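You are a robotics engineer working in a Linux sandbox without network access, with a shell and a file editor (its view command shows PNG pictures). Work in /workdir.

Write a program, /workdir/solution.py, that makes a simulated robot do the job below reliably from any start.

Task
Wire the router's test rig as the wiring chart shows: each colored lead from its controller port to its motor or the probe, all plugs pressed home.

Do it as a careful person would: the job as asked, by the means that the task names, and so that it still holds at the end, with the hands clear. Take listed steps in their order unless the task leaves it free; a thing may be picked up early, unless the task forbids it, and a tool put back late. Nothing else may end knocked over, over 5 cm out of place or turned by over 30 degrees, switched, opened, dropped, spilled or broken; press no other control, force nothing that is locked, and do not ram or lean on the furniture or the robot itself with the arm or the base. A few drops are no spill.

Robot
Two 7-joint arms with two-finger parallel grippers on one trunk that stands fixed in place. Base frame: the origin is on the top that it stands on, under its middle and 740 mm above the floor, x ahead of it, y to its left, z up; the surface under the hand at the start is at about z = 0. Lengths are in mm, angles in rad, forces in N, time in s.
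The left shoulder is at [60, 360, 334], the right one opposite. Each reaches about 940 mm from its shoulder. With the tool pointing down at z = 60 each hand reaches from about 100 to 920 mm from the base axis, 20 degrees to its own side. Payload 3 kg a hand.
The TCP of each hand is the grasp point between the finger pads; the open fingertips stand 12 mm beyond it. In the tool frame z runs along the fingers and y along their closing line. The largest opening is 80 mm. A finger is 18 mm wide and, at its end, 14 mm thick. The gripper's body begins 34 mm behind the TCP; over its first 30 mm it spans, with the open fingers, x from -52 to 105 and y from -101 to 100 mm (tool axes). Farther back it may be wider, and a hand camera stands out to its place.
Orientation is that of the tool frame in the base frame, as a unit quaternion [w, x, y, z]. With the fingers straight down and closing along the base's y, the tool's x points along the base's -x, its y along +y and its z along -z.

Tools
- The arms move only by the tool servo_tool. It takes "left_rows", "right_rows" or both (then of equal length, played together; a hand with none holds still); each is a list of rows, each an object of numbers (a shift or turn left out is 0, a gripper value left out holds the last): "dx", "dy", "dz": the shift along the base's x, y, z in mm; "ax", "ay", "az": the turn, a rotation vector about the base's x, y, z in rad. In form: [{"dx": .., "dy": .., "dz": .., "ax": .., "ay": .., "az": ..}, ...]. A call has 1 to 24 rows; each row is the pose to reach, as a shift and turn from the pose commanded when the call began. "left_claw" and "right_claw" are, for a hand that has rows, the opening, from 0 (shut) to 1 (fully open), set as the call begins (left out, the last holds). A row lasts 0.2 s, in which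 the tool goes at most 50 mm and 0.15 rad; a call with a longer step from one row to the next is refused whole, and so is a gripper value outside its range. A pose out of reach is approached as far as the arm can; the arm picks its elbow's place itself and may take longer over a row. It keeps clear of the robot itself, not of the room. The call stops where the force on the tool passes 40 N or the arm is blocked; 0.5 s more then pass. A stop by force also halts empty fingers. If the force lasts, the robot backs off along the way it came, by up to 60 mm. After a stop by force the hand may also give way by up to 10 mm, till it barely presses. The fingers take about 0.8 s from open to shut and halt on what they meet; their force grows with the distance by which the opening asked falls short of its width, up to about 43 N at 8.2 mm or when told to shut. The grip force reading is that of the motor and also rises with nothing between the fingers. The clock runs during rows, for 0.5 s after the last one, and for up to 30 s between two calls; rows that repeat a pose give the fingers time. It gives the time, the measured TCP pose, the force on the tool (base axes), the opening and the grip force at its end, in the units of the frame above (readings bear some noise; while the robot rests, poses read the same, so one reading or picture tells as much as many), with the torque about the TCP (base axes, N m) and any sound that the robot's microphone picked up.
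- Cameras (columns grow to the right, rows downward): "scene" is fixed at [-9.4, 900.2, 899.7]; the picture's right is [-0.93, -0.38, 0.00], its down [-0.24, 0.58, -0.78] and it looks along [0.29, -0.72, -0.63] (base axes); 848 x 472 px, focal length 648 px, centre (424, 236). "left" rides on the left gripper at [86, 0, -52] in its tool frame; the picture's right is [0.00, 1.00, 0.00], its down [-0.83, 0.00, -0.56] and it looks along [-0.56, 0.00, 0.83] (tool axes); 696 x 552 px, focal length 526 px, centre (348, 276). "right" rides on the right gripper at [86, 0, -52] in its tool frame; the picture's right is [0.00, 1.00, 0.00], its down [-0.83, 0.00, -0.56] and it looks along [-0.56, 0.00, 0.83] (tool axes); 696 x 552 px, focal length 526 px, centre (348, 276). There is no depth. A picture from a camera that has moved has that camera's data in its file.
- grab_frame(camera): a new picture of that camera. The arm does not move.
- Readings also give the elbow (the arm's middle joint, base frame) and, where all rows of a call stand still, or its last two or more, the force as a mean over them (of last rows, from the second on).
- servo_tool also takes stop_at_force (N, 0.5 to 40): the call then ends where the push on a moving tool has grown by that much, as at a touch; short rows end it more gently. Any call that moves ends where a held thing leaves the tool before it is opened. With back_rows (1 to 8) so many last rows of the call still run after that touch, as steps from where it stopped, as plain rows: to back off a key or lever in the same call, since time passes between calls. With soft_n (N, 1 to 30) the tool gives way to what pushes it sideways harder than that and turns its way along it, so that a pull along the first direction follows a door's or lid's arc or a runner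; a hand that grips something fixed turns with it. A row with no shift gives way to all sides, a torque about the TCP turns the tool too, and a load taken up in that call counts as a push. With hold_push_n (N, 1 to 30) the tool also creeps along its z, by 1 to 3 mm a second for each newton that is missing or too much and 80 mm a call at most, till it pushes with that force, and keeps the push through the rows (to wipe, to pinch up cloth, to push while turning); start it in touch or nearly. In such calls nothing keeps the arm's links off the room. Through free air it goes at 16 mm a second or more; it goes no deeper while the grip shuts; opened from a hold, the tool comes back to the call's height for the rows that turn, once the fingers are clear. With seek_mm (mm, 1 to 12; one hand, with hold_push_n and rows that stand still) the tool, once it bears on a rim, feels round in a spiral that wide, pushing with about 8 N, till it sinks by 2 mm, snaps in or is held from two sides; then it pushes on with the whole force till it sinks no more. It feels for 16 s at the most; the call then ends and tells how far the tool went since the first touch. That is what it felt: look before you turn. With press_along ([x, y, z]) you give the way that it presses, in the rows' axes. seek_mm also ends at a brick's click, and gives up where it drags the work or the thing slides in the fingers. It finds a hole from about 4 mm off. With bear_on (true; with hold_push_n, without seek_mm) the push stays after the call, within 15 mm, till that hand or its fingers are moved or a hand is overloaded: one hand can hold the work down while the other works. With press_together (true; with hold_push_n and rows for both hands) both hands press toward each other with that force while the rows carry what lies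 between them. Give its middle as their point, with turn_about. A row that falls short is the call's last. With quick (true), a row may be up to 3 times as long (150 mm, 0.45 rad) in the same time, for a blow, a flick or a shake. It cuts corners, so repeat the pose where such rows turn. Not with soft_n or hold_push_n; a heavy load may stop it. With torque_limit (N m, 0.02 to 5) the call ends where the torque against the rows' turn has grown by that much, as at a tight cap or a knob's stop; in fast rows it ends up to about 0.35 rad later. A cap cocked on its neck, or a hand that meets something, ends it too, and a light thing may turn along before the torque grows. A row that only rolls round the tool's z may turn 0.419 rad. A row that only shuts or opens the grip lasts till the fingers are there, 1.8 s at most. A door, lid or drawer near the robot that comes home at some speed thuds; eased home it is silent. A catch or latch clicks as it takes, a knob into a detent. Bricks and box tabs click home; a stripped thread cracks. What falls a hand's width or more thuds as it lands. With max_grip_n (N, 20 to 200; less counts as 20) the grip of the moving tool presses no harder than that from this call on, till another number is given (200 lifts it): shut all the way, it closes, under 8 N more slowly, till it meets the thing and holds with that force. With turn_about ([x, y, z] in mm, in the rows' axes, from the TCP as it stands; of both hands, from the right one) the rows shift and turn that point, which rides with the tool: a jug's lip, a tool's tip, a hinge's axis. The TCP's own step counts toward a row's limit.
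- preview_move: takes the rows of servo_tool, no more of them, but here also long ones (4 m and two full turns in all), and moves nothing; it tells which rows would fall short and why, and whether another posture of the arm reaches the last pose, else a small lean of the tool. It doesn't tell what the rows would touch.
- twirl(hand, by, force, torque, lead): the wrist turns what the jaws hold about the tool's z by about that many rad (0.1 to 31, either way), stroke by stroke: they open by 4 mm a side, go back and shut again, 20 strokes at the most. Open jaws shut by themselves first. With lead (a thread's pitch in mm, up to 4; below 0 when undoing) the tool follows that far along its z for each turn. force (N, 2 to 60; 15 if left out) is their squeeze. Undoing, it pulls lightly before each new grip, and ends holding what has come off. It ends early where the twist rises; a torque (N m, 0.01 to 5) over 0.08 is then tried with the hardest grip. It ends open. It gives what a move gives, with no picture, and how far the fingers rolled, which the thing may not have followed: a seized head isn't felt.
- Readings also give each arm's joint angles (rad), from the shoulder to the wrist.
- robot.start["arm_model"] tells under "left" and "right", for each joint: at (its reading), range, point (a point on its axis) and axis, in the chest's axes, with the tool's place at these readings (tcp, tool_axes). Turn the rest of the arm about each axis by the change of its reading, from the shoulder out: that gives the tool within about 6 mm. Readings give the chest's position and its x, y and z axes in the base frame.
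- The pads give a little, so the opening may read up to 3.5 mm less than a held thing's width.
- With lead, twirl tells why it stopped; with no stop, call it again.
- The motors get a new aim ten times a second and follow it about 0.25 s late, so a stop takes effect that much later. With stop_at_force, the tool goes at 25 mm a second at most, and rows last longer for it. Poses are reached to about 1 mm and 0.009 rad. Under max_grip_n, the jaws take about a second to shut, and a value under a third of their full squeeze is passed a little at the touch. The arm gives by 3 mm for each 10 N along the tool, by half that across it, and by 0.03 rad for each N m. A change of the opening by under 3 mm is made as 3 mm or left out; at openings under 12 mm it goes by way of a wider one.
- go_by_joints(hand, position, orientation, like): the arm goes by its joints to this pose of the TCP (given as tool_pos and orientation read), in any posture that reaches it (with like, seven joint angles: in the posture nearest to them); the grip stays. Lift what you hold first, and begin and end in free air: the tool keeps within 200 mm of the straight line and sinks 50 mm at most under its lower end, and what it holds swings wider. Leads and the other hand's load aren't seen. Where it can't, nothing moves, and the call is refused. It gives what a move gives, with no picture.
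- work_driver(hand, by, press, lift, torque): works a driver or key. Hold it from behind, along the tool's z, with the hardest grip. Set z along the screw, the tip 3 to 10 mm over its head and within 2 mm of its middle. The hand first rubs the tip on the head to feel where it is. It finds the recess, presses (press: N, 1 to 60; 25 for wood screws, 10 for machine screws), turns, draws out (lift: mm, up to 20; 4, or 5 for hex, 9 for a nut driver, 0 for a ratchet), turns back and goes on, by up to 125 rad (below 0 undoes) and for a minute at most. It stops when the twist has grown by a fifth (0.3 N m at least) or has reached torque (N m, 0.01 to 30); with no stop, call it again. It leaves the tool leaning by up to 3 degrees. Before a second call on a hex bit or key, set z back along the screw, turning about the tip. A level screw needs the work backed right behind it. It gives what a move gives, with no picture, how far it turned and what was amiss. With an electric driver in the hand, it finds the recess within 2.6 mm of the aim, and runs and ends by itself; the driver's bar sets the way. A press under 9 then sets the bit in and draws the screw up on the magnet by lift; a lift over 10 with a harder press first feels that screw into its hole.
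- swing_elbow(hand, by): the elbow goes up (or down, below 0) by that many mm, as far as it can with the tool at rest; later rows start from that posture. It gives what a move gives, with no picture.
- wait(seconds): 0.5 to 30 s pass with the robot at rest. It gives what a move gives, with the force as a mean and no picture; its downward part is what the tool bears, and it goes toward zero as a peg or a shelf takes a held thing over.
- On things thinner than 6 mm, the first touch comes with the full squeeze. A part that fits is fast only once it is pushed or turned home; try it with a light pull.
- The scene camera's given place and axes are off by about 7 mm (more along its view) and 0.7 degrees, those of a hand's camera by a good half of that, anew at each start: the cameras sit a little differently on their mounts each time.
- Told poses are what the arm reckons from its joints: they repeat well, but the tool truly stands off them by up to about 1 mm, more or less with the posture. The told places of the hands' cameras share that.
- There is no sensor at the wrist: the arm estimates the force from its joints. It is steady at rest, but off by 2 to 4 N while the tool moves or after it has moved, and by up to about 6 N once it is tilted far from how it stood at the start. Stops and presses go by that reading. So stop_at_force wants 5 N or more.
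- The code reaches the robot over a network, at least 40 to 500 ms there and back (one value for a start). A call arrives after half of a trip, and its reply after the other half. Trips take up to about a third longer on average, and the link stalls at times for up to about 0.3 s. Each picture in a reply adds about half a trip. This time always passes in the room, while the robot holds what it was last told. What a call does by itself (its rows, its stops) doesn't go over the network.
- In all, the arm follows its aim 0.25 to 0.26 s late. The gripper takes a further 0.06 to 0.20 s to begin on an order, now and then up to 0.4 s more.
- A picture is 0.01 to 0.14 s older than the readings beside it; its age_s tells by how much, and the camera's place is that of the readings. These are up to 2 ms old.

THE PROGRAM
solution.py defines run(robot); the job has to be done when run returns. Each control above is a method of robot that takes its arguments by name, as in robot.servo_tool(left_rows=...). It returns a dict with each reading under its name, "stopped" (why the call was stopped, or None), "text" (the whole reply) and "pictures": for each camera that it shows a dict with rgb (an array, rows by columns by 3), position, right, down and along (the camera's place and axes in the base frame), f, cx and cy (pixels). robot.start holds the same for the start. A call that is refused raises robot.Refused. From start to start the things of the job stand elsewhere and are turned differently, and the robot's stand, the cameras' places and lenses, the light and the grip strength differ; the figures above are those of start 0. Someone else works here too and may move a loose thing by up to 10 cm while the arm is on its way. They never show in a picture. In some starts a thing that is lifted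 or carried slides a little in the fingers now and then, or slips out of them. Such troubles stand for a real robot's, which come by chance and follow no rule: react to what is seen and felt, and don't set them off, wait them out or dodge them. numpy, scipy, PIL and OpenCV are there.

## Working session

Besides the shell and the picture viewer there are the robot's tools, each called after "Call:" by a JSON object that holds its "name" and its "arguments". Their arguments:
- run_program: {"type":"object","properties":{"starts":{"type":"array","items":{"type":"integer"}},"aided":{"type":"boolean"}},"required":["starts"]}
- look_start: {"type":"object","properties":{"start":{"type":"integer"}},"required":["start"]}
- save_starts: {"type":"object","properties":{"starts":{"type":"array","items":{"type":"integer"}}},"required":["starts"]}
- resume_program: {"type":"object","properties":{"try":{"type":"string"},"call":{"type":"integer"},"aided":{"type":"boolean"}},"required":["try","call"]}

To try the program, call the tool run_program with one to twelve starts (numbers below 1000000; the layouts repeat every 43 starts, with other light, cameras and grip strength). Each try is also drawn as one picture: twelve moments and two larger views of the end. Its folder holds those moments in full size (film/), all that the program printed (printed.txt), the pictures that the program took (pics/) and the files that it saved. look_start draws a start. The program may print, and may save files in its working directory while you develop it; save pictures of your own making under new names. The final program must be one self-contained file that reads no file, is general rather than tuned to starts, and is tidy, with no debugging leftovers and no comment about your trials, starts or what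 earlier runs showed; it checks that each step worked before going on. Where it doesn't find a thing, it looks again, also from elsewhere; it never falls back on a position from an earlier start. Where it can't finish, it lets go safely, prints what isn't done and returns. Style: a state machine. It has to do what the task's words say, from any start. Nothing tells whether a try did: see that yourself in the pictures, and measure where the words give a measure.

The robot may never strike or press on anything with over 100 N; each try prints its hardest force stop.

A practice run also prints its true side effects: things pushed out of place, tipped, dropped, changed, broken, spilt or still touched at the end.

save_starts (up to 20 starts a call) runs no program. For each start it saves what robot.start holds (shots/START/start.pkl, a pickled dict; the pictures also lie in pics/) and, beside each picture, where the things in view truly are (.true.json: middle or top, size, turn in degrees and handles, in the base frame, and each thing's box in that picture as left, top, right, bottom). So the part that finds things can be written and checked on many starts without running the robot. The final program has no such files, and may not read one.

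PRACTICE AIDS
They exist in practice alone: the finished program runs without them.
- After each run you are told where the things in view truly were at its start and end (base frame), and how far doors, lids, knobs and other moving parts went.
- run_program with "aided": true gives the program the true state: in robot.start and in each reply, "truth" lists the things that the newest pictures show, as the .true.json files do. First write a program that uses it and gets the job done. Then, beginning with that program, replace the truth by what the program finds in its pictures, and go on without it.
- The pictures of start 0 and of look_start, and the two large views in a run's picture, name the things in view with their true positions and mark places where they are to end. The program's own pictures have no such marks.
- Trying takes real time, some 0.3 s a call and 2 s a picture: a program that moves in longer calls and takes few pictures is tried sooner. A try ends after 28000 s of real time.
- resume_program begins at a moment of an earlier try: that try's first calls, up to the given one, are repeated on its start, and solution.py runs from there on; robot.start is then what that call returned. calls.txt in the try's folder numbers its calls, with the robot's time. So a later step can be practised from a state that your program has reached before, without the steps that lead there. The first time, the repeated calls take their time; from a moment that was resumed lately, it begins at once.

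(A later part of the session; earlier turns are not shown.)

```bash
cd /workdir; cat dev/src/f_plan.py
```

```text
# ---------------------------------------------------------------- planning

class Hold(Enum):
    SIDES = auto()
    ENDS = auto()
    CABLE = auto()


@dataclass
class Grasp:
    """A way to take a lead. `plug` is the plug as it will lie once the fingers have shut on it.

    `roll` is the way (1 or -1) in which a plug on edge is to be rolled about its length, or else 0.
    """
    hold: Hold
    arm: Arm
    plug: Plug
    pose: tuple
    opening: float
    width: float
    cost: float
    roll: int = 0

    @property
    def lean(self):
        return np.arcsin(self.pose[1][2, 0])

    @property
    def lifted(self):
        return raised(self.pose, CARRY_HEIGHT)

    @property
    def held(self):
        return self.plug.seen_from(*self.pose)


def tool_pose(held, plug):
    """Where the tool is when the plug that it holds as `held` lies as `plug`."""
    axes = plug.axes @ held.axes.T
    return plug.centre - axes @ held.centre, axes


def crowding(pose, opening, width, obstacles):
    """About how many square cm of other things lie where the fingertips come down and shut."""
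    position, axes = pose
    tip = position + 12.5 * axes[:, 2]
    along, across = np.abs((obstacles - tip)[:, :2] @ unit(axes[:2, :2].T).T).T
    under = (along < 11) & (across > width / 2 - 2) & (across < opening / 2 + 17)
    return 0.06 * np.sum(under & (obstacles[:, 2] > tip[2] - 1.5))


class Planner:
    """Weighs the ways to take each loose plug, and the places to put one down."""

    def __init__(self, arms, rig):
        self.arms, self.rig = arms, rig
        self.tried = []

    def price(self, grasp, obstacles):
        """Add what speaks against the grasp to its cost; returns whether it can be done at all."""
        ease = min(grasp.arm.ease(grasp.pose), grasp.arm.ease(grasp.lifted))
        if ease < 0 or self.rig.clearance(hand_points(grasp.pose, grasp.opening)) < 2.5:
            return False
        grasp.cost += (max(0, 20 - ease) + max(0, 80 - ease) / 15 + max(0, -grasp.arm.side * grasp.pose[0][1] - 100) / 7
                       + np.linalg.norm(grasp.pose[0] - grasp.arm.shoulder) / 200
                       + np.interp(crowding(grasp.pose, grasp.opening, grasp.width, obstacles),
                                   [0, 0.25, 0.7, 5], [0, 12, 65, 110]))
        for old in self.tried:
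            if old.hold is grasp.hold and old.plug.color == grasp.plug.color:
                near = old.arm is grasp.arm and np.linalg.norm(old.pose[0] - grasp.pose[0]) < 30
                grasp.cost += 25 if near else 3
        return True

    def side_grasps(self, plug, obstacles):
        """Fingers on the plug's sides, the camera over its nose: the grip that can press it home."""
        grasps = []
        centre = np.array([*plug.centre[:2], max(plug.centre[2], plug.height / 2)])
        pitch = np.clip(plug.pitch, -0.25, 0.15) if centre[2] > plug.height / 2 + 1.5 else 0.0
        gripped = replace(plug, centre=centre, axes=turn(UP, plug.heading) @ turn([0, 1, 0], pitch))
        for arm, (rise, cost) in itertools.product(self.arms, ((8.5, 0), (12.0, 12 if plug.is_round else 6))):
            pose = gripped.place([-3, 0, rise]), tool_axes(plug.heading, 0.2 - pitch)
            grasps.append(Grasp(Hold.SIDES, arm, gripped, pose, plug.width + 12, plug.width - PAD_SQUASH, cost))
        return [grasp for grasp in grasps if self.price(grasp, obstacles)]

    def end_grasps(self, plug, obstacles, leans=(0.28, 0.13), skews=(0, -0.15, 0.15, -0.3, 0.3)):
        """Fingers on the body's two ends, over nose and tail: the hand then lies along the rig and fits beside it."""
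        grasps = []
        centre = np.array([*plug.centre[:2], max(plug.centre[2], plug.height / 2)])
        for arm, way, skew, lean in itertools.product(self.arms, (-1, 1), skews, leans):
            gripped = replace(plug, centre=centre, axes=turn(UP, plug.heading + skew))
            axes = tool_axes(gripped.heading + way * np.pi / 2, lean)
            depth = 10.5 + max(6.0, np.max((gripped.nose - centre) @ axes[:, 2]))
            grasps.append(Grasp(Hold.ENDS, arm, gripped, (centre - axes @ [3, 0, depth], axes), 41.0,
                                BODY[0] - PAD_SQUASH, 30 + 40 * abs(skew) + 30 * plug.covered))
        return [grasp for grasp in grasps if self.price(grasp, obstacles)]

    def rolling_grasps(self, plug, obstacles):
        """End grasps with the hand leant far over, so that leaning it the other way lays a plug on edge flat."""
        grasps = self.end_grasps(plug, obstacles, (-0.55, 0.82), (0,))
        for grasp in grasps:
            grasp.roll = int(np.sign(-grasp.lean * grasp.pose[1][:, 1] @ plug.axes[:, 0]))
            grasp.cost += 30 * sum(old.roll == grasp.roll and old.plug.color == plug.color for old in self.tried)
        return grasps

    def cable_grasps(self, scene, plug, points, costs):
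        """Fingers on the plug's cable, at any of the points that lies on the table."""
        obstacles = np.vstack([scene.obstacles(plug, but_cable=True), plug.place(FOOTPRINT)])
        hanging = [socket.point for socket in self.rig.sockets if socket.filled and socket.color == plug.color]
        grasps = []
        for point, cost in zip(points, costs):
            strand = scene.cable_at(plug.color, point)
            if strand and all(np.linalg.norm(point - socket) > 150 for socket in hanging):
                for arm, way in itertools.product(self.arms, (0, np.pi)):
                    pose = np.array([*strand[0][:2], 13.5]), tool_axes(strand[1] + way, 0)
                    grasps.append(Grasp(Hold.CABLE, arm, plug, pose, 22.0, CABLE - PAD_SQUASH, cost))
        return [grasp for grasp in grasps if self.price(grasp, obstacles)]

    def socket_for(self, scene, plug):
        """The free socket on the same side as this end of the lead."""
        free = [socket for socket in self.rig.sockets if socket.color == plug.color and not socket.filled]
        rest = [other.centre for other in scene.of(plug.color) if other is not plug] or scene.cables[plug.color]
        way = np.sign(plug.centre[1] - np.mean(rest, axis=0)[1]) if len(rest) else np.sign(plug.heading)
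        return max(free, key=lambda socket: way * socket.point[1])

    def can_insert(self, grasp, socket):
        return (grasp.hold is Hold.SIDES and not grasp.plug.on_edge
                and grasp.arm.ease(tool_pose(grasp.held, self.rig.seated(socket))) > 0)

    def plug_grasps(self, plug, socket, obstacles):
        """All ways to take the plug itself; those that only move it cost more."""
        grasps = self.side_grasps(plug, obstacles) + self.end_grasps(plug, obstacles)
        for grasp in grasps:
            grasp.cost += 40 * (grasp.hold is Hold.SIDES and not self.can_insert(grasp, socket)) + 35 * plug.on_edge
        return grasps + (self.rolling_grasps(plug, obstacles) if plug.on_edge else [])

    def drag_grasps(self, scene, plug):
        points, lengths = scene.along_cable(plug.color, plug.place([-30, 0, 0]))
        some = np.flatnonzero((lengths > 20) & (lengths < 340))[::6]
        return self.cable_grasps(scene, plug, points[some], 55 + 35 * plug.on_edge + lengths[some] / 12)

    def fetch_grasps(self, scene, color):
        """Ways to draw a plug that is out of sight into the open, by the far part of its cable."""
        known = ([plug.place([-30, 0, 0]) for plug in scene.of(color)]
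                 + [s.point - 90 * self.rig.axes[:, 0] for s in self.rig.sockets if s.color == color and s.filled])
        points = scene.cables[color]
        if not len(points):
            return []
        start = points[np.argmin(np.linalg.norm(points - (known[0] if known else points.mean(0)), axis=1))]
        points, lengths = scene.along_cable(color, start)
        last = points[np.argmax(lengths)]
        way = unit(last - points[lengths > lengths.max() - 60].mean(0) + 1e-6)
        unseen = np.clip(LEAD_SPAN - 60 - lengths.max(), 30, 300)
        hidden = replace(lying(color, last + unseen * way, np.arctan2(way[1], way[0])), covered=True)
        some = np.flatnonzero(lengths > lengths.max() - 250)[::6]
        return self.cable_grasps(scene, hidden, points[some], 70 + (lengths.max() - lengths[some]) / 12)

    def in_the_way(self, scene, plug, socket):
        """What it costs that this plug and its cable will hang over other loose plugs."""
        offsets = [self.rig.local(other.centre) - self.rig.local(socket.point)
                   for other in scene.plugs if other is not plug]
        return sum(100 * (x > -115 and abs(y) < 90) + 15 * (x > -220 and abs(y) < 70) for x, y, _ in offsets)

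    def choices(self, scene):
        """Grasps with the sockets that their plugs are meant for, the best first. The controller's ends come early."""
        choices = []
        for plug in scene.plugs:
            socket = self.socket_for(scene, plug)
            grasps = self.plug_grasps(plug, socket, scene.obstacles(plug))
            grasps = sorted(grasps, key=lambda g: g.cost)[:8] + sorted(self.drag_grasps(scene, plug), key=lambda g: g.cost)[:8]
            waiting = 45 * (not socket.on_controller)
            if grasps and self.can_insert(grasps[0], socket):
                waiting += self.in_the_way(scene, plug, socket)
            choices += [(grasp.cost + waiting, grasp, socket) for grasp in grasps]
        for color in scene.missing:
            socket = next(socket for socket in self.rig.sockets if socket.color == color and not socket.filled)
            choices += [(grasp.cost, grasp, socket) for grasp in self.fetch_grasps(scene, color)]
        return [choice[1:] for choice in sorted(choices, key=lambda choice: choice[0])]

    def like(self, scene, grasp, socket):
        """The grasps that differ little from this one, as things lie in the scene."""
        if grasp.hold is Hold.CABLE:
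            points = scene.cables[grasp.plug.color]
            offsets = np.linalg.norm((points - grasp.pose[0])[:, :2], axis=1)
            some = np.flatnonzero(offsets < 25)[::3]
            grasps = self.cable_grasps(scene, grasp.plug, points[some], 55 + offsets[some] / 2)
        else:
            grasps = [g for plug in scene.of(grasp.plug.color) if np.linalg.norm(plug.centre - grasp.plug.centre) < 30
                      for g in self.plug_grasps(plug, socket, scene.obstacles(plug))]
        return [g for g in grasps if (g.hold, g.arm, g.roll) == (grasp.hold, grasp.arm, grasp.roll)
                and np.linalg.norm(rotvec(g.pose[1] @ grasp.pose[1].T)) < 0.7 and g.cost < grasp.cost + 28]

    def lookout(self, grasp):
        """The pose over a grasp from which the camera sees what is to be gripped, past the rig's edge."""
        axes = leant(grasp.pose[1], np.clip(grasp.lean, 0, 0.28) - grasp.lean)
        position = np.array([*grasp.pose[0][:2], CARRY_HEIGHT + 5])
        wanted = grasp.pose[0][None] if grasp.hold is Hold.CABLE else grasp.plug.body
        for _ in range(8):
            if not self.rig.hides(position + axes @ CAMERA + 20 * self.rig.axes[:, 0], wanted).any():
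                break
            position = position - 12 * self.rig.axes[:, 0]
        return position, axes

    def place_cost(self, plug, socket, obstacles):
        """How hard the next step would be if a plug lay like this: to insert it, or to roll it flat."""
        grasps = (self.rolling_grasps(plug, obstacles) if plug.on_edge
                  else [grasp for grasp in self.side_grasps(plug, obstacles) if self.can_insert(grasp, socket)])
        offsets = np.abs((obstacles - plug.centre)[:, :2] @ plug.axes[:2, :2])
        crowd = np.exp(-np.maximum(offsets - [30, 14], 0).max(1) / 8) * obstacles[:, 2] / CABLE
        return min((grasp.cost for grasp in grasps), default=200) + 4 * np.sqrt(crowd.sum())

    def slack_left(self, color, point):
        """How much of the lead is to spare if a place on it is at `point`, while its other end is plugged in."""
        ends = [s.point - 80 * self.rig.axes[:, 0] for s in self.rig.sockets if s.color == color and s.filled]
        return min((LEAD_SPAN - 110 - np.linalg.norm(point - end) for end in ends), default=np.inf)

    def laying_pose(self, grasp, held, target):
        """The tool's pose that lays the held plug on the table where `target` is, and what that costs."""
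        if grasp.roll:
            changes = [(-np.sign(grasp.lean) * (1.4 - less), 100 * less) for less in (0, 0.13, 0.26)]
        else:
            changes = [(-less, 15 * less) for less in ((0, 0.17, 0.32) if grasp.hold is Hold.ENDS else (0,))]
        for change, cost in changes:
            axes = leant(tool_pose(held, target)[1], change)
            plug = held.carried_to(np.zeros(3), axes)
            pose = np.array([*(target.centre - plug.centre)[:2], -plug.body[:, 2].min()]), axes
            if (min(grasp.arm.ease(pose), grasp.arm.ease(raised(pose, 70))) > 3
                    and self.rig.clearance(hand_points(pose, grasp.opening)) > 5):
                return pose, cost
        return None, 0

    def resting_poses(self, scene, grasp, held, socket):
        """Poses that lay the held plug down in a free place and in line with its springy cable, the best first."""
        plug = grasp.plug
        obstacles = scene.obstacles(plug, but_cable=True)
        points, lengths = scene.along_cable(plug.color, plug.place([-30, 0, 0]))
        anchor = points[np.argmin(np.abs(lengths - 170))] if lengths.max(initial=0) > 100 else plug.place([-200, 0, 0])
        places = []
        for x, dy in itertools.product(np.arange(-232, -99, 12), np.arange(-150, 151, 25)):
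            point = np.array([self.rig.origin[0] + x, plug.centre[1] + dy, BODY[2] / 2])
            heading = np.arctan2(*(point - anchor)[1::-1])
            pose, cost = self.laying_pose(grasp, held, lying(plug.color, point, heading))
            if pose:
                back = 8 * unit(plug.centre - point + 1e-6)
                sprung = [lying(plug.color, point + back, heading + swing, plug.on_edge and not grasp.roll)
                          for swing in (-0.25, 0.25)]
                pushed = np.linalg.norm(plug.centre - anchor) - np.linalg.norm(point - anchor)
                cost += (np.mean([self.place_cost(lain, socket, obstacles) for lain in sprung])
                         + np.linalg.norm(point - plug.centre) / 20 + abs(x + 150) / 10
                         + max(0, pushed) / 3 + max(0, -self.slack_left(plug.color, point)))
                places.append((cost, pose))
        return [pose for _, pose in sorted(places, key=lambda place: place[0])]

    def drag_goals(self, scene, grasp, socket):
        """Poses to take the held cable to, so that the plug that trails behind ends up easy to grip, the best first."""
        plug, (start, axes) = grasp.plug, grasp.pose
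        obstacles = scene.obstacles(plug, but_cable=True)
        length = np.linalg.norm((plug.centre - start)[:2])
        goals = []
        for x, dy in itertools.product(np.arange(-255, -94, 32), np.arange(-360, 361, 30)):
            goal = np.array([self.rig.origin[0] + x, start[1] + dy, 20.0])
            way = np.linspace(start + 10 * UP, goal, 16)
            if any(grasp.arm.ease((point + 25 * UP, axes)) < 0
                   or self.rig.clearance(hand_points((point, axes), grasp.opening)) < 2 for point in way[::-3]):
                continue
            end = plug.centre[:2]
            for point in way[:, :2]:
                end = point + min(length, np.linalg.norm(end - point)) * unit(end - point)
            target = lying(plug.color, end, np.arctan2(*(end - goal[:2])[::-1]), plug.on_edge)
            cost = (np.mean([self.place_cost(target.moved([lag, 0, 0, 0, 0, 0]), socket, obstacles) for lag in (0, 30)])
                    + np.linalg.norm(goal - start) / 15 + max(0, length - self.slack_left(plug.color, goal))
                    + 100 * (np.linalg.norm(target.centre - plug.centre) < 40)
                    + 2 * max(0, self.rig.local(target.centre)[0] + 30))
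            goals.append((cost, (goal, axes)))
        return [pose for _, pose in sorted(goals, key=lambda goal: goal[0])]
```

```bash
cd /workdir; cat dev/src/g_job.py
```

```text
# ---------------------------------------------------------------- the job

# Poses from which the rig is looked at: x, y, z, turn and lean, mirrored for the right hand.
RIG_VIEWS = [[(385, 180, 220, 0.0, 0.1), (430, 270, 135, 0.0, 0.1), (420, 230, 135, 0.7, 0.0),
              (420, 200, 135, -0.7, 0.0), (490, 230, 170, 0.0, -0.25), (430, 170, 200, -0.5, 0.0)],
             [(420, 400, 180, 0.0, 0.1), (430, 380, 135, 0.5, 0.0), (430, 340, 135, -0.5, 0.0)],
             [(400, 490, 220, 0.0, 0.1), (370, 300, 230, 0.0, 0.2), (370, 150, 260, 0.0, 0.2),
              (440, 150, 150, 0.5, 0.0)]]
# Poses from which the table is searched, in the same form.
SEARCH_VIEWS = [(400, 170, 260, 0.0, 0.25), (410, 500, 300, 0.0, 0.25), (400, 300, 280, 0.0, 0.6)]
MOST_ROUNDS = 40


class State(Enum):
    LOCATE_RIG = auto()
    SURVEY = auto()
    SEARCH = auto()
    RESEAT = auto()
    PLAN = auto()
    INSPECT = auto()
    WITHDRAW = auto()
    GRASP = auto()
    CARRY = auto()
    MEASURE = auto()
    INSERT = auto()
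    SET_DOWN = auto()
    DRAG = auto()
    RELEASE = auto()
    GIVE_UP = auto()
    DONE = auto()


class Job:
    """The state machine. Each state is a method that returns the next state."""

    def __init__(self, robot):
        self.robot = robot
        self.arms = [Arm(robot, hand) for hand in HANDS]
        self.rig = self.planner = self.views = self.scene = None
        self.chosen = self.socket = self.held = self.goal = None
        self.rounds = self.pushes = 0

    def step(self, state):
        return getattr(self, state.name.lower())()

    @property
    def arm(self):
        return self.chosen.arm

    def failure(self, then=State.RELEASE):
        self.planner.tried.append(self.chosen)
        return then

    def move_both(self, x, y, z, heading, lean):
        return move_together(self.robot, [(arm, (np.array([x, y * arm.side, z], float),
                                                 tool_axes(heading * arm.side, lean))) for arm in self.arms])

    def locate_rig(self):
        self.move_both(420, 230, max(340, *(arm.position[2] for arm in self.arms)), np.pi, 0)
        rims = []
        for poses in RIG_VIEWS:
            for x, y, z, swing, lean in poses:
                self.move_both(x, y, z, np.pi + swing, -lean)
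                rims += [rim for arm in self.arms for rim in find_rims(arm.hand, arm.look())]
            self.rig = Rig(rims) if len(rims) > 12 else None
            if self.rig and self.rig.complete:
                break
        else:
            self.rig = None
        self.move_both(430, 300, 330, np.pi / 2, 0)
        move_together(self.robot, [(arm, arm.home) for arm in self.arms])
        if not self.rig:
            return State.GIVE_UP
        for arm in self.arms:
            arm.rig = self.rig
        self.planner = Planner(self.arms, self.rig)
        return State.SURVEY

    def survey(self):
        """See from above which plugs are home and where the others lie."""
        if not all([arm.go_home() for arm in self.arms]):
            return State.GIVE_UP
        self.views = [arm.look() for arm in self.arms]
        loose = [socket for socket in self.rig.sockets if self.check(socket)]
        if all(socket.filled for socket in self.rig.sockets):
            return State.DONE
        self.scene = Scene(self.views, self.rig, FAR_SLACK)
        if loose:
            self.socket = loose[0]
            return State.RESEAT
        return State.SEARCH if self.scene.missing else State.PLAN

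    def check(self, socket):
        """Keep the socket as filled only if its plug has not come out; returns whether one sticks in it loosely."""
        seated = self.rig.seated(socket)
        views = {arm.hand: view for arm, view in zip(self.arms, self.views) if view.shows(seated.body, 4).all()}
        depths = {hand: depth for hand, view in views.items() if (depth := depth_in_socket(view, seated)) is not None}
        if depths:
            socket.filled &= np.mean([socket.depths.setdefault(hand, depth) - depth for hand, depth in depths.items()]) < 2
        else:
            socket.filled &= max((color_share(view, seated) for view in views.values()), default=1.0) > 0.3
        return bool(depths) and not socket.filled

    def search(self):
        """Look from other places for the plugs that were not seen."""
        for pose in SEARCH_VIEWS:
            self.move_both(*pose)
            self.views += [arm.look() for arm in self.arms]
            self.scene = Scene(self.views, self.rig, FAR_SLACK)
            if not self.scene.missing:
                break
        move_together(self.robot, [(arm, arm.home) for arm in self.arms])
        return State.PLAN if all([arm.go_home() for arm in self.arms]) else State.GIVE_UP

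    def another_round(self):
        self.rounds += 1
        return self.rounds <= MOST_ROUNDS

    def reseat(self):
        """Go to a plug that sticks loosely in its socket, to take it and press it home."""
        grasps = self.planner.side_grasps(self.rig.seated(self.socket).moved([-5, 0, 0, 0, 0, 0]), np.zeros((0, 3)))
        if not grasps or not self.another_round():
            return State.GIVE_UP
        self.chosen = min(grasps, key=lambda grasp: grasp.cost)
        above = raised(self.chosen.pose, CARRY_HEIGHT + 15)
        arrived = self.arm.travel([self.arm.gate(above), above], opening=self.chosen.opening)
        return State.GRASP if arrived else self.failure()

    def plan(self):
        """Choose the best grasp with which the arm can go all the way."""
        if self.another_round():
            for self.chosen, self.socket in self.planner.choices(self.scene)[:40]:
                self.goal = next((goal for goal in self.goals()[:12:4] if self.rehearse(goal)), None)
                if self.goal:
                    return State.INSPECT
        return State.GIVE_UP

    def goals(self):
        grasp, socket = self.chosen, self.socket
        if grasp.hold is Hold.CABLE:
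            return self.planner.drag_goals(self.scene, grasp, socket)
        if self.planner.can_insert(grasp, socket):
            return [tool_pose(grasp.held, self.rig.seated(socket))]
        return self.planner.resting_poses(self.scene, grasp, grasp.held, socket)

    def rehearse(self, goal):
        grasp, arm, lookout = self.chosen, self.arm, self.planner.lookout(self.chosen)
        for least in SPANS:
            onward = arm.route([grasp.lifted, raised(goal, CARRY_HEIGHT)], least) if self.goes_far() else []
            way = [*arm.route([arm.aim, arm.gate(lookout), lookout], least), grasp.lifted, grasp.pose, *onward, goal]
            if arm.can_follow(way):
                return True
        return False

    def goes_far(self):
        return self.chosen.hold is not Hold.CABLE

    def inspect(self):
        """Look at the chosen place from close by, and settle the grasp on what lies there now."""
        grasp, arm, lookout = self.chosen, self.arm, self.planner.lookout(self.chosen)
        if not arm.travel([arm.gate(lookout), lookout], opening=grasp.opening):
            return self.failure()
        self.scene.refine(Scene([arm.look()], self.rig, NEAR_SLACK), grasp.pose[0])
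        grasps = self.planner.like(self.scene, grasp, self.socket)
        if grasps:
            self.chosen = min(grasps, key=lambda g: g.cost)
            return State.GRASP
        is_there = any(np.linalg.norm(plug.centre - grasp.plug.centre) < 30 for plug in self.scene.of(grasp.plug.color))
        return State.WITHDRAW if is_there else self.failure()

    def withdraw(self):
        """The closer look speaks against the grasp: plan anew with what it showed."""
        return self.failure(State.PLAN) if self.arm.go_home() else State.GIVE_UP

    def grasp(self):
        grasp, arm = self.chosen, self.arm
        position, axes = grasp.pose
        if not arm.move([raised(grasp.pose, arm.position[2]), (position + 16 * UP, axes)], stride=25):
            return self.failure()
        arm.aim = arm.position, arm.axes
        arm.move([(position + 8 * UP, axes), grasp.pose], stride=2.7, stop_at_force=6)
        if arm.position[2] > position[2] + 4.5:
            return self.failure()
        grasp.pose = arm.aim = arm.position, arm.axes
        arm.grip(0)
        if not self.holding():
            return self.failure()
        self.held, self.pushes = grasp.held, 0
        if self.planner.can_insert(grasp, self.socket):
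            return State.MEASURE if grasp.plug.centre[2] > SOCKET_HEIGHT - 5 else State.CARRY
        self.planner.tried.append(grasp)
        return State.DRAG if grasp.hold is Hold.CABLE else State.SET_DOWN

    def holding(self):
        return abs(self.arm.width - self.chosen.width) < (3.0 if self.chosen.hold is Hold.CABLE else 2.2)

    def before_socket(self, gap):
        """The tool's pose with the held plug's nose this far in front of its socket."""
        position, axes = tool_pose(self.held, self.rig.seated(self.socket))
        return position - (gap + NOSE_TIP - SEATED_DEPTH) * self.rig.axes[:, 0], axes

    def carry(self):
        arm = self.arm
        arrived = (arm.move([self.chosen.lifted], stride=30)
                   and arm.travel([raised(self.before_socket(45), CARRY_HEIGHT)], stride=30))
        if not self.holding():
            return self.failure()
        return State.MEASURE if arrived else self.failure(State.SET_DOWN)

    def measure(self):
        """See how the plug now lies in the fingers, for it may have slid; if that is unclear, from another place."""
        arm, fits = self.arm, []
        for gap in (45, 20, 70):
            arm.move([self.before_socket(gap)], stride=15)
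            if not self.holding():
                return self.failure()
            pads = arm.position + box([-10, -20, -8], [10, 20, 13]) @ arm.axes.T
            plug = fit_plug(arm.look(), self.held.carried_to(arm.position, arm.axes), HELD_SLACK, pads)
            fits.append(plug.seen_from(arm.position, arm.axes))
            if plug.score > 0.74:
                break
        best = max(fits, key=lambda fit: fit.score)
        if best.score < 0.5:
            return self.failure(State.SET_DOWN)
        self.held = best
        home = self.before_socket(SEATED_DEPTH - NOSE_TIP)
        has_room = self.rig.clearance(hand_points(home, arm.width)) > 0 and arm.ease(home) > -10
        return State.INSERT if has_room else State.SET_DOWN

    def nose_depth(self):
        return self.rig.local(self.arm.position + self.arm.axes @ self.held.place([NOSE_TIP, 0, 0]))[0]

    def clicked(self):
        return "snap" in self.arm.reply.get("heard", "")

    def insert(self):
        """Feel the nose into the socket and press it till it clicks, or till it stands a light pull."""
        arm, inward = self.arm, self.rig.axes[:, 0].tolist()
        self.pushes += 1
        arm.move([self.before_socket(8)], stride=20)
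        arm.aim = arm.position, arm.axes
        arm.move([self.before_socket(1)], stride=2.5, stop_at_force=9)
        arm.servo([arm.aim] * 2, hold_push_n=24, seek_mm=5, press_along=inward)
        if not self.clicked() and self.nose_depth() > 3 and self.holding():
            arm.servo([arm.aim] * 8, hold_push_n=30, press_along=inward)
        self.socket.filled = self.clicked()
        if not self.socket.filled and self.nose_depth() > 7:
            arm.shift(-4 * self.rig.axes[:, 0], stride=1, stop_at_force=8)
            self.socket.filled = self.nose_depth() > 7
        if self.socket.filled:
            self.socket.depths.clear()
            return State.RELEASE
        arm.aim = arm.position, arm.axes
        arm.shift(-(self.nose_depth() + 20) * self.rig.axes[:, 0], stride=8)
        if not self.holding():
            return self.failure()
        return State.MEASURE if self.pushes < 3 else self.failure(State.SET_DOWN)

    def set_down(self):
        arm = self.arm
        if self.rig.local(arm.position)[0] > -70 and arm.position[2] > 40:
            arm.shift(-35 * self.rig.axes[:, 0], stride=15)
        arm.move([raised(arm.aim, CARRY_HEIGHT - 10)], stride=25)
        poses = self.planner.resting_poses(self.scene, self.chosen, self.held, self.socket)[:24:3]
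        pose = next((p for p in poses if arm.can_follow([raised(p, CARRY_HEIGHT - 10), p])), self.chosen.pose)
        if self.holding() and arm.travel([raised(pose, CARRY_HEIGHT - 10)], stride=25):
            arm.move([(pose[0] + 10 * UP, pose[1])], stride=20)
        if self.holding():
            arm.aim = arm.position, arm.axes
            arm.shift((pose[0][2] - arm.position[2]) * UP, stride=3, stop_at_force=6)
        return State.RELEASE

    def drag(self):
        """Draw the cable along; one that leads out of sight is lifted high enough to clear the rig."""
        arm = self.arm
        height = 130.0 if self.rig.local(self.chosen.plug.centre)[0] > 0 else 40.0
        arm.move([raised(arm.aim, height), raised((self.goal[0], arm.axes), height)], stride=5, stop_at_force=8)
        arm.aim = arm.position, arm.axes
        arm.shift((self.goal[0][2] - arm.position[2]) * UP, stride=5, stop_at_force=8)
        return State.RELEASE

    def release(self):
        arm = self.arm
        if arm.width < self.chosen.opening - 3:
            arm.aim = arm.position, arm.axes
            arm.grip(self.chosen.opening)
        if self.socket.filled:
            arm.shift(25 * UP - 20 * self.rig.axes[:, 0], stride=11)
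        return State.SURVEY

    def give_up(self):
        for arm in self.arms:
            arm.go_home()
        if not self.rig:
            print("Not done: the rig's sockets were not all found, so no lead is plugged in.")
        for socket in self.rig.sockets if self.rig else []:
            if not socket.filled:
                print(f"Not done: the {socket.color} lead is not plugged into {socket.name}.")
        return State.DONE


def run(robot):
    job, state = Job(robot), State.LOCATE_RIG
    while state is not State.DONE:
        state = job.step(state)
```

```bash
cd /workdir; cat dev/devlog.py dev/tail_log.py; cat dev/lg.py dev/exp.sh dev/ed.py dev/ld.py; dev/build.sh log
```

```text
# ---- dev logging
import pickle as _pk, time as _time, builtins as _bi
np.set_printoptions(precision=2, suppress=True, linewidth=170)
_LOG = open('log.txt', 'w'); _SHOTS = []; _T0 = _time.time()
def log(*a):
    _LOG.write(' '.join(map(str, a)) + '\n'); _LOG.flush()
class Spy:
    def __init__(s, r): s.r = r; s.start = r.start; s.Refused = r.Refused; s.n = 0; s.last = r.start; s.truth = None; s.tag = ''
    def __getattr__(s, name):
        def f(**kw):
            s.n += 1
            try: r = getattr(s.r, name)(**kw)
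            except s.Refused as e:
                log('   #%d %s REFUSED %s' % (s.n, name, e)); raise
            if name == 'grab_frame':
                s.truth = r.get('truth'); c = kw['camera']
                p = dict(r['pictures'][c]); p['rgb'] = cv2.imencode('.png', np.asarray(p['rgb']))[1]
                rec = dict(n=s.n, cam=c, pic=p, truth=s.truth, tag=s.tag, state={k: v for k, v in s.last.items() if k.startswith(c + '_')})
                with open('shots.pkl', 'ab') as fh: _pk.dump(rec, fh)
                log('   #%d pic %s' % (s.n, c))
            elif name == 'preview_move': 'fall short' in r['text'] and log('   #%d preview' % s.n, r['text'][:170])
            else:
                s.last = r
                ex = {k: v for k, v in r.items() if k not in ('t', 'chest position', 'chest axes', 'pictures', 'text', 'stopped', 'truth') and not k.startswith(('stops so', 'left_', 'right_', 'left joints', 'right joints', 'stopped in'))}
                for h in ('left', 'right'):
                    if h + '_rows' in kw or kw.get('hand') == h:
                        log('   #%d %s t=%s %s n=%d' % (s.n, name[:5], r['t'], h[0], len(kw.get(h + '_rows', []))), r[h + '_tool_pos'], 'F', r[h + '_contact_force'], 'w', r[h + '_grip_width'], 'j', np.round(r[h + '_joint angles'], 1).tolist(), {k: v for k, v in kw.items() if k in ('hold_push_n', 'seek_mm', 'stop_at_force')} or '', (r['stopped'] or '')[:110], ex or '')
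            return r
        return f
MOST_ROUNDS = 24
def _pl(p): return '%s(%.1f,%.1f,%.1f h%.0f p%.2f r%.2f s%.2f%s)' % (p.color[0], *p.centre, np.degrees(p.heading), p.pitch, np.arctan2(p.axes[2, 1], p.axes[2, 2]), p.score, ' cov' * int(p.covered) + ' EDGE' * int(p.on_edge))
def _ps(p): return '%s(%d,%d h%.0f s%.1f%s)' % (p.color[0], *p.centre[:2], np.degrees(p.heading), p.score, ' cov' * int(p.covered) + ' EDGE' * int(p.on_edge))
def _truth(robot, color=None):
    return ' '.join('%s(%d,%d,%d h%d t%d)' % (t['name'][0], *t['centre'], (t['yaw'] + 270) % 360 - 180, t['tilt']) for t in robot.truth or [] if t['name'].endswith('plug') and (color is None or t['name'].startswith(color)))
def run(robot):
    robot = Spy(robot); drive(robot, Job(robot), State.LOCATE_RIG)
def drive(robot, job, state):
    import traceback
    trail = ['']; fail = job.failure
    def failure(*a):
        log('  FAILED in', state.name); trail[-1] += '!%s@%d' % (state.name[:4], robot.n); return fail(*a)
    job.failure = failure
    try:
        while state is not State.DONE:
            log('==', state.name, 'call', robot.n); robot.tag = state.name; t = _time.process_time()
            new = job.step(state); g = job.chosen
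            if _time.process_time() - t > 4: log('  cpu %.1f' % (_time.process_time() - t))
            if state is State.LOCATE_RIG and job.rig: log('  rig', job.rig.mounts, job.rig.origin, job.rig.heading, [(s.label, s.on_controller, s.point.round(1).tolist()) for s in job.rig.sockets]); _pk.dump(job.rig.mounts, open('mounts.pkl', 'wb')); _pk.dump({k: v if k != 'sockets' else [(s.label, s.on_controller, s.point) for s in v] for k, v in job.rig.__dict__.items()}, open('rig.pkl', 'wb'))
            if state in (State.SURVEY, State.SEARCH) and job.scene: log('  scene', *map(_ps, job.scene.plugs), job.scene.missing or '', 'filled', ''.join(str(int(s.filled)) for s in job.rig.sockets)); log('  truth', _truth(robot))
            if state is State.SEARCH: trail.append('?%s@%d' % (''.join(c[0] for c in job.scene.missing), robot.n))
            if state in (State.PLAN, State.INSPECT) and g: log('  grasp', g.hold.name, g.arm.hand, _pl(g.plug), g.pose[0], 'lean %.2f cost %.0f' % (g.lean, g.cost), '->', job.socket.name, _truth(robot, g.plug.color) if state is State.INSPECT else '')
            if state is State.PLAN and g: trail.append(g.plug.color[0] + (g.hold.name[0] if not g.roll else 'R%d' % g.roll) + 'e' * int(g.plug.on_edge and not g.roll))
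            if state is State.RESEAT: trail.append('RESEAT@%d' % robot.n)
            if state is State.MEASURE and job.held:
                a = job.arm; log('  held', _pl(job.held.carried_to(a.position, a.axes)), 'in tool', job.held.centre, 'was', g.held.centre, _truth(robot, g.plug.color))
            if state is State.INSERT: log('  depth %.1f' % job.nose_depth()); trail[-1] += '+' if job.socket.filled else '-@%d' % robot.n
            state = new
    except Exception:
        log(traceback.format_exc()); print(traceback.format_exc()[-600:])
    msg = ' '.join(trail) + ' | t=%s real %.0f' % (robot.last['t'], _time.time() - _T0)
    log('TRAIL', msg); print(msg)
#!/usr/bin/env python3
"""lg.py run from to [width]: log lines between call numbers, compact"""
import sys,re
run,a,b=sys.argv[1],int(sys.argv[2]),int(sys.argv[3]); w=int(sys.argv[4]) if len(sys.argv)>4 else 230; n=0
for l in open(f'/workdir/runs/{run}/log.txt'):
    m=re.match(r'\s+#(\d+)|== \w+ call (\d+)',l)
    if m: n=int(m.group(1) or m.group(2))
    if a<=n<=b and ' pic ' not in l:
        if len(sys.argv)<=5: l=re.sub(r' j \[[^\]]*\]','',l)
        l=l.replace('the force on the tool changed by as much as was asked','touch').replace('the commanded pose','cp').replace('servo ','').replace(', ',',')
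        if l.startswith('=='): print(l.split()[1],end=' '); continue
        print(l.strip()[:w*2 if l.startswith(('  scene','  truth')) else w])
#!/bin/bash
# exp.sh RUN body.py : solution.py = core + logging + rig of RUN + body (defines exp(robot, job))
cd /workdir; cat dev/src/*.py > dev/core.py
python3 - "$1" <<'P' > /tmp/embed.py
import pickle,sys,numpy as np
run=sys.argv[1]; r=pickle.load(open(f'/workdir/runs/{run}/rig.pkl','rb'))
s=pickle.load(open('/workdir/shots/0/start.pkl','rb'))
print('_RIG=',repr(pickle.dumps(r))); print('_MODEL=',repr(pickle.dumps(s['arm_model'])))
print('''
def make_job(robot):
    robot.start.setdefault('arm_model', _pk.loads(_MODEL))
    job = Job(robot); rig = Rig.__new__(Rig); rig.__dict__.update(_pk.loads(_RIG))
    rig.sockets = [Socket(*s) for s in rig.sockets]; job.rig = rig; job.planner = Planner(job.arms, rig)
    for a in job.arms: a.rig = rig
    return job
''')
P
cat dev/core.py dev/devlog.py dev/tail_log.py /tmp/embed.py dev/$2 > solution.py; python3 -m py_compile solution.py && echo built
def edit(name, *pairs):
    p='/workdir/dev/src/'+name; s=open(p).read()
    for old,new in pairs:
        if isinstance(old,tuple):
            a=s.index(old[0]); b=s.index(old[1],a) if old[1] else len(s); s=s[:a]+new+s[b:]
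        else:
            assert s.count(old)==1,(name,old,s.count(old)); s=s.replace(old,new)
    open(p,'w').write(s)
import pickle,cv2,numpy as np
def load(run):
    out=[]
    with open(f'/workdir/runs/{run}/shots.pkl','rb') as f:
        while True:
            try: r=pickle.load(f)
            except EOFError: break
            r['pic']['rgb']=cv2.imdecode(r['pic']['rgb'],cv2.IMREAD_COLOR); out.append(r)
    return out
def sheet(ims,nc,sc,out,labels=None):
    ims=[cv2.resize(np.ascontiguousarray(i),None,fx=sc,fy=sc,interpolation=cv2.INTER_AREA if sc<1 else cv2.INTER_CUBIC) for i in ims]
    h=max(i.shape[0] for i in ims);w=max(i.shape[1] for i in ims)
    cs=[]
    for k,i in enumerate(ims):
        c=np.zeros((h,w,3),np.uint8);c[:i.shape[0],:i.shape[1]]=i if i.ndim==3 else i[...,None]
        if labels: cv2.putText(c,str(labels[k]),(3,14),0,0.45,(255,0,255),1)
        cs.append(c)
    while len(cs)%nc: cs.append(cs[0]*0)
    cv2.imwrite(out,np.vstack([np.hstack(cs[i:i+nc]) for i in range(0,len(cs),nc)])[:,:,::-1])
built 1495
```

Call:
{"name": "run_program", "arguments": {"starts": [0,22,34,41], "aided": true}}

```text
start 0: the program ran to its end; ended at 685 s after 546 calls; force stops 1, the hardest at 40 N; side effects: none; picture: runs/022_start0/film.png
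truly, at the start (base frame, mm): green lead middle [246.0, -100.0, 3.0]; green plug middle [225.0, 205.0, 8.0], turned 5.0 degrees; yellow lead middle [260.0, -52.0, 4.0]; yellow plug middle [249.0, 248.0, 7.0], turned 14.0 degrees; red lead middle [407.0, -161.0, 4.0]; red plug middle [332.0, 123.0, 8.0], turned -3.0 degrees; red plug middle [441.0, -448.0, 8.0], turned 163.0 degrees; blue lead middle [415.0, -55.0, 3.0]; blue plug middle [454.0, 250.0, 8.0], turned -6.0 degrees; blue plug middle [387.0, -359.0, 8.0], turned -176.0 degrees; wiring chart middle [718.0, -137.0, 133.0], turned -88.0 degrees; calculator middle [680.0, 530.0, 10.0], turned -102.0 degrees
truly, at the end (base frame, mm): green lead middle [316.0, 154.0, 24.0]; green plug middle [458.0, 305.0, 47.0], turned -90.0 degrees; green plug middle [458.0, -4.0, 47.0], turned -90.0 degrees; yellow lead middle [267.0, -264.0, 11.0]; yellow plug middle [458.0, -108.0, 46.0], turned -90.0 degrees; yellow plug middle [88.0, -476.0, 8.0], turned 109.0 degrees; red lead middle [356.0, -162.0, 18.0]; red plug middle [458.0, 48.0, 46.0], turned -90.0 degrees; red plug middle [458.0, -365.0, 46.0], turned -90.0 degrees; blue lead middle [378.0, 5.0, 24.0]; blue plug middle [458.0, -56.0, 47.0], turned -90.0 degrees; calculator middle [680.0, 530.0, 10.0], turned -102.0 degrees
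Not done: the yellow lead is not plugged into the probe.
 rS+ bE!GRAS@74 gE ?@106 gS+ yC yS+ bE bS!GRAS@344 bS+ rS+ gR-1!GRAS@400 bE bS+ gR1 gR-1 gS+ | t=685.0 real 1364

start 22: the program ran to its end; ended at 273 s after 214 calls; force stops 0; side effects: none; picture: runs/022_start22/film.png
truly, at the start (base frame, mm): green lead middle [281.0, -144.0, 3.0]; green plug middle [258.0, 163.0, 8.0], turned 4.0 degrees; green plug middle [304.0, -451.0, 8.0], turned -176.0 degrees; yellow lead middle [407.0, 13.0, 5.0]; yellow plug middle [346.0, 313.0, 7.0], turned 9.0 degrees; yellow plug middle [452.0, -290.0, 7.0], turned -178.0 degrees; red lead middle [414.0, -73.0, 5.0]; red plug middle [459.0, 230.0, 8.0], turned -6.0 degrees; red plug middle [363.0, -373.0, 8.0], turned 177.0 degrees; blue lead middle [420.0, -67.0, 3.0]; blue plug middle [400.0, 239.0, 8.0], turned 1.0 degrees; blue plug middle [423.0, -373.0, 8.0], turned 174.0 degrees; wiring chart middle [721.0, -68.0, 133.0], turned -93.0 degrees
truly, at the end (base frame, mm): green lead middle [313.0, 151.0, 20.0]; green plug middle [458.0, 305.0, 47.0], turned -90.0 degrees; green plug middle [458.0, -4.0, 46.0], turned -90.0 degrees; yellow lead middle [393.0, -98.0, 19.0]; yellow plug middle [458.0, -108.0, 46.0], turned -90.0 degrees; red lead middle [385.0, -68.0, 9.0]; red plug middle [354.0, 233.0, 9.0], turned 17.0 degrees; blue lead middle [377.0, -90.0, 21.0]; blue plug middle [376.0, 107.0, 8.0], turned -171.0 degrees; blue plug middle [458.0, -56.0, 47.0], turned -90.0 degrees; calculator middle [680.0, 530.0, 10.0], turned -102.0 degrees
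Not done: the red lead is not plugged into the X motor.
Not done: the yellow lead is not plugged into the probe.
Not done: the red lead is not plugged into the controller's X port.
Not done: the blue lead is not plugged into the Z motor.
 yS+ bE bS+ gE ?@115 gS+ rE gS+ | t=272.8 real 508

start 34: the program ran to its end; ended at 179 s after 152 calls; force stops 0; side effects: none; picture: runs/022_start34/film.png
truly, at the start (base frame, mm): green lead middle [208.0, 56.0, 3.0]; green plug middle [169.0, 362.0, 8.0], turned 7.0 degrees; green plug middle [247.0, -249.0, 8.0], turned -173.0 degrees; yellow lead middle [323.0, 132.0, 3.0]; yellow plug middle [373.0, 436.0, 7.0], turned -9.0 degrees; yellow plug middle [274.0, -172.0, 7.0], turned 171.0 degrees; red lead middle [397.0, -125.0, 3.0]; red plug middle [455.0, 177.0, 8.0], turned -10.0 degrees; red plug middle [341.0, -426.0, 8.0], turned 176.0 degrees; blue lead middle [390.0, -50.0, 4.0]; blue plug middle [413.0, 257.0, 8.0], turned -5.0 degrees; blue plug middle [397.0, -355.0, 8.0], turned -169.0 degrees; wiring chart middle [720.0, 54.0, 133.0], turned -93.0 degrees; insulating tape middle [690.0, -610.0, 10.0], turned -90.0 degrees
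truly, at the end (base frame, mm): green lead middle [236.0, 154.0, 12.0]; green plug middle [168.0, 428.0, 8.0], turned -4.0 degrees; green plug middle [458.0, -4.0, 47.0], turned -90.0 degrees; yellow lead middle [270.0, -110.0, 11.0]; yellow plug middle [457.0, -107.0, 46.0], turned -93.0 degrees; yellow plug middle [309.0, -308.0, 8.0], turned -140.0 degrees; red lead middle [374.0, -97.0, 4.0]; red plug middle [329.0, 203.0, 8.0], turned 21.0 degrees; red plug middle [346.0, -400.0, 8.0], turned 168.0 degrees; blue lead middle [380.0, -198.0, 4.0]; blue plug middle [401.0, 109.0, 8.0], turned -4.0 degrees; blue plug middle [374.0, -505.0, 8.0], turned -179.0 degrees; wiring chart middle [720.0, 54.0, 133.0], turned -93.0 degrees
Not done: the red lead is not plugged into the X motor.
Not done: the yellow lead is not plugged into the probe.
Not done: the blue lead is not plugged into the controller's Z port.
Not done: the red lead is not plugged into the controller's X port.
Not done: the blue lead is not plugged into the Z motor.
Not done: the green lead is not plugged into the Y motor.
 yS+ bE gS+ rE | t=179.3 real 327

start 41: the program ran to its end; ended at 1285 s after 820 calls; force stops 0; side effects: none; picture: runs/022_start41/film.png
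truly, at the start (base frame, mm): green lead middle [241.0, 87.0, 3.0]; green plug middle [234.0, 395.0, 8.0], turned 1.0 degrees; green plug middle [248.0, -221.0, 8.0], turned -179.0 degrees; yellow lead middle [395.0, 164.0, 4.0]; yellow plug middle [444.0, 467.0, 7.0], turned -12.0 degrees; yellow plug middle [365.0, -140.0, 8.0], turned -177.0 degrees; red lead middle [427.0, -110.0, 37.0]; red plug middle [620.0, -134.0, 19.0], turned 176.0 degrees; red plug middle [321.0, -331.0, 8.0], turned 173.0 degrees; blue lead middle [400.0, 35.0, 4.0]; blue plug middle [447.0, 338.0, 8.0], turned -16.0 degrees; blue plug middle [376.0, -272.0, 8.0], turned 176.0 degrees; wiring chart middle [732.0, 33.0, 133.0], turned -89.0 degrees
truly, at the end (base frame, mm): green lead middle [315.0, 234.0, 22.0]; green plug middle [458.0, 405.0, 47.0], turned -90.0 degrees; green plug middle [458.0, 97.0, 47.0], turned -92.0 degrees; yellow lead middle [346.0, -96.0, 44.0]; yellow plug middle [458.0, -8.0, 47.0], turned -91.0 degrees; yellow plug middle [458.0, -140.0, 46.0], turned -89.0 degrees; red lead middle [363.0, -123.0, 29.0]; red plug middle [562.0, -64.0, 20.0], turned -97.0 degrees; red plug middle [457.0, -265.0, 46.0], turned -90.0 degrees; blue lead middle [363.0, 79.0, 40.0]; blue plug middle [458.0, 279.0, 46.0], turned 92.0 degrees; blue plug middle [457.0, 43.0, 46.0], turned -87.0 degrees
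Not done: the red lead is not plugged into the controller's X port.
 ?r@42 bE ?r@89 bR1!WITH@104 bS+ ?r@137 gE ?r@177 yE!GRAS@187 ?r@203 yS+ ?r@235 yE ?r@270 yS+ ?r@303 bE ?r@332 gS-@349-@356!INSE@363-@363 ?r@387 gS+ ?r@419 bS+ ?r@452 rE ?r@492 rS+ ?r@523 gC ?r@550 gC ?r@648 gS+ ?r@680 rC!GRAS@687 ?r@703 rC RESEAT@724+ ?r@748 rC!INSP@752 ?r@766 rC!INSP@770 ?r@784 rC!INSP@788 ?r@802 rC!INSP@806 ?r@820 rC | t=1285.0 real 2443
```

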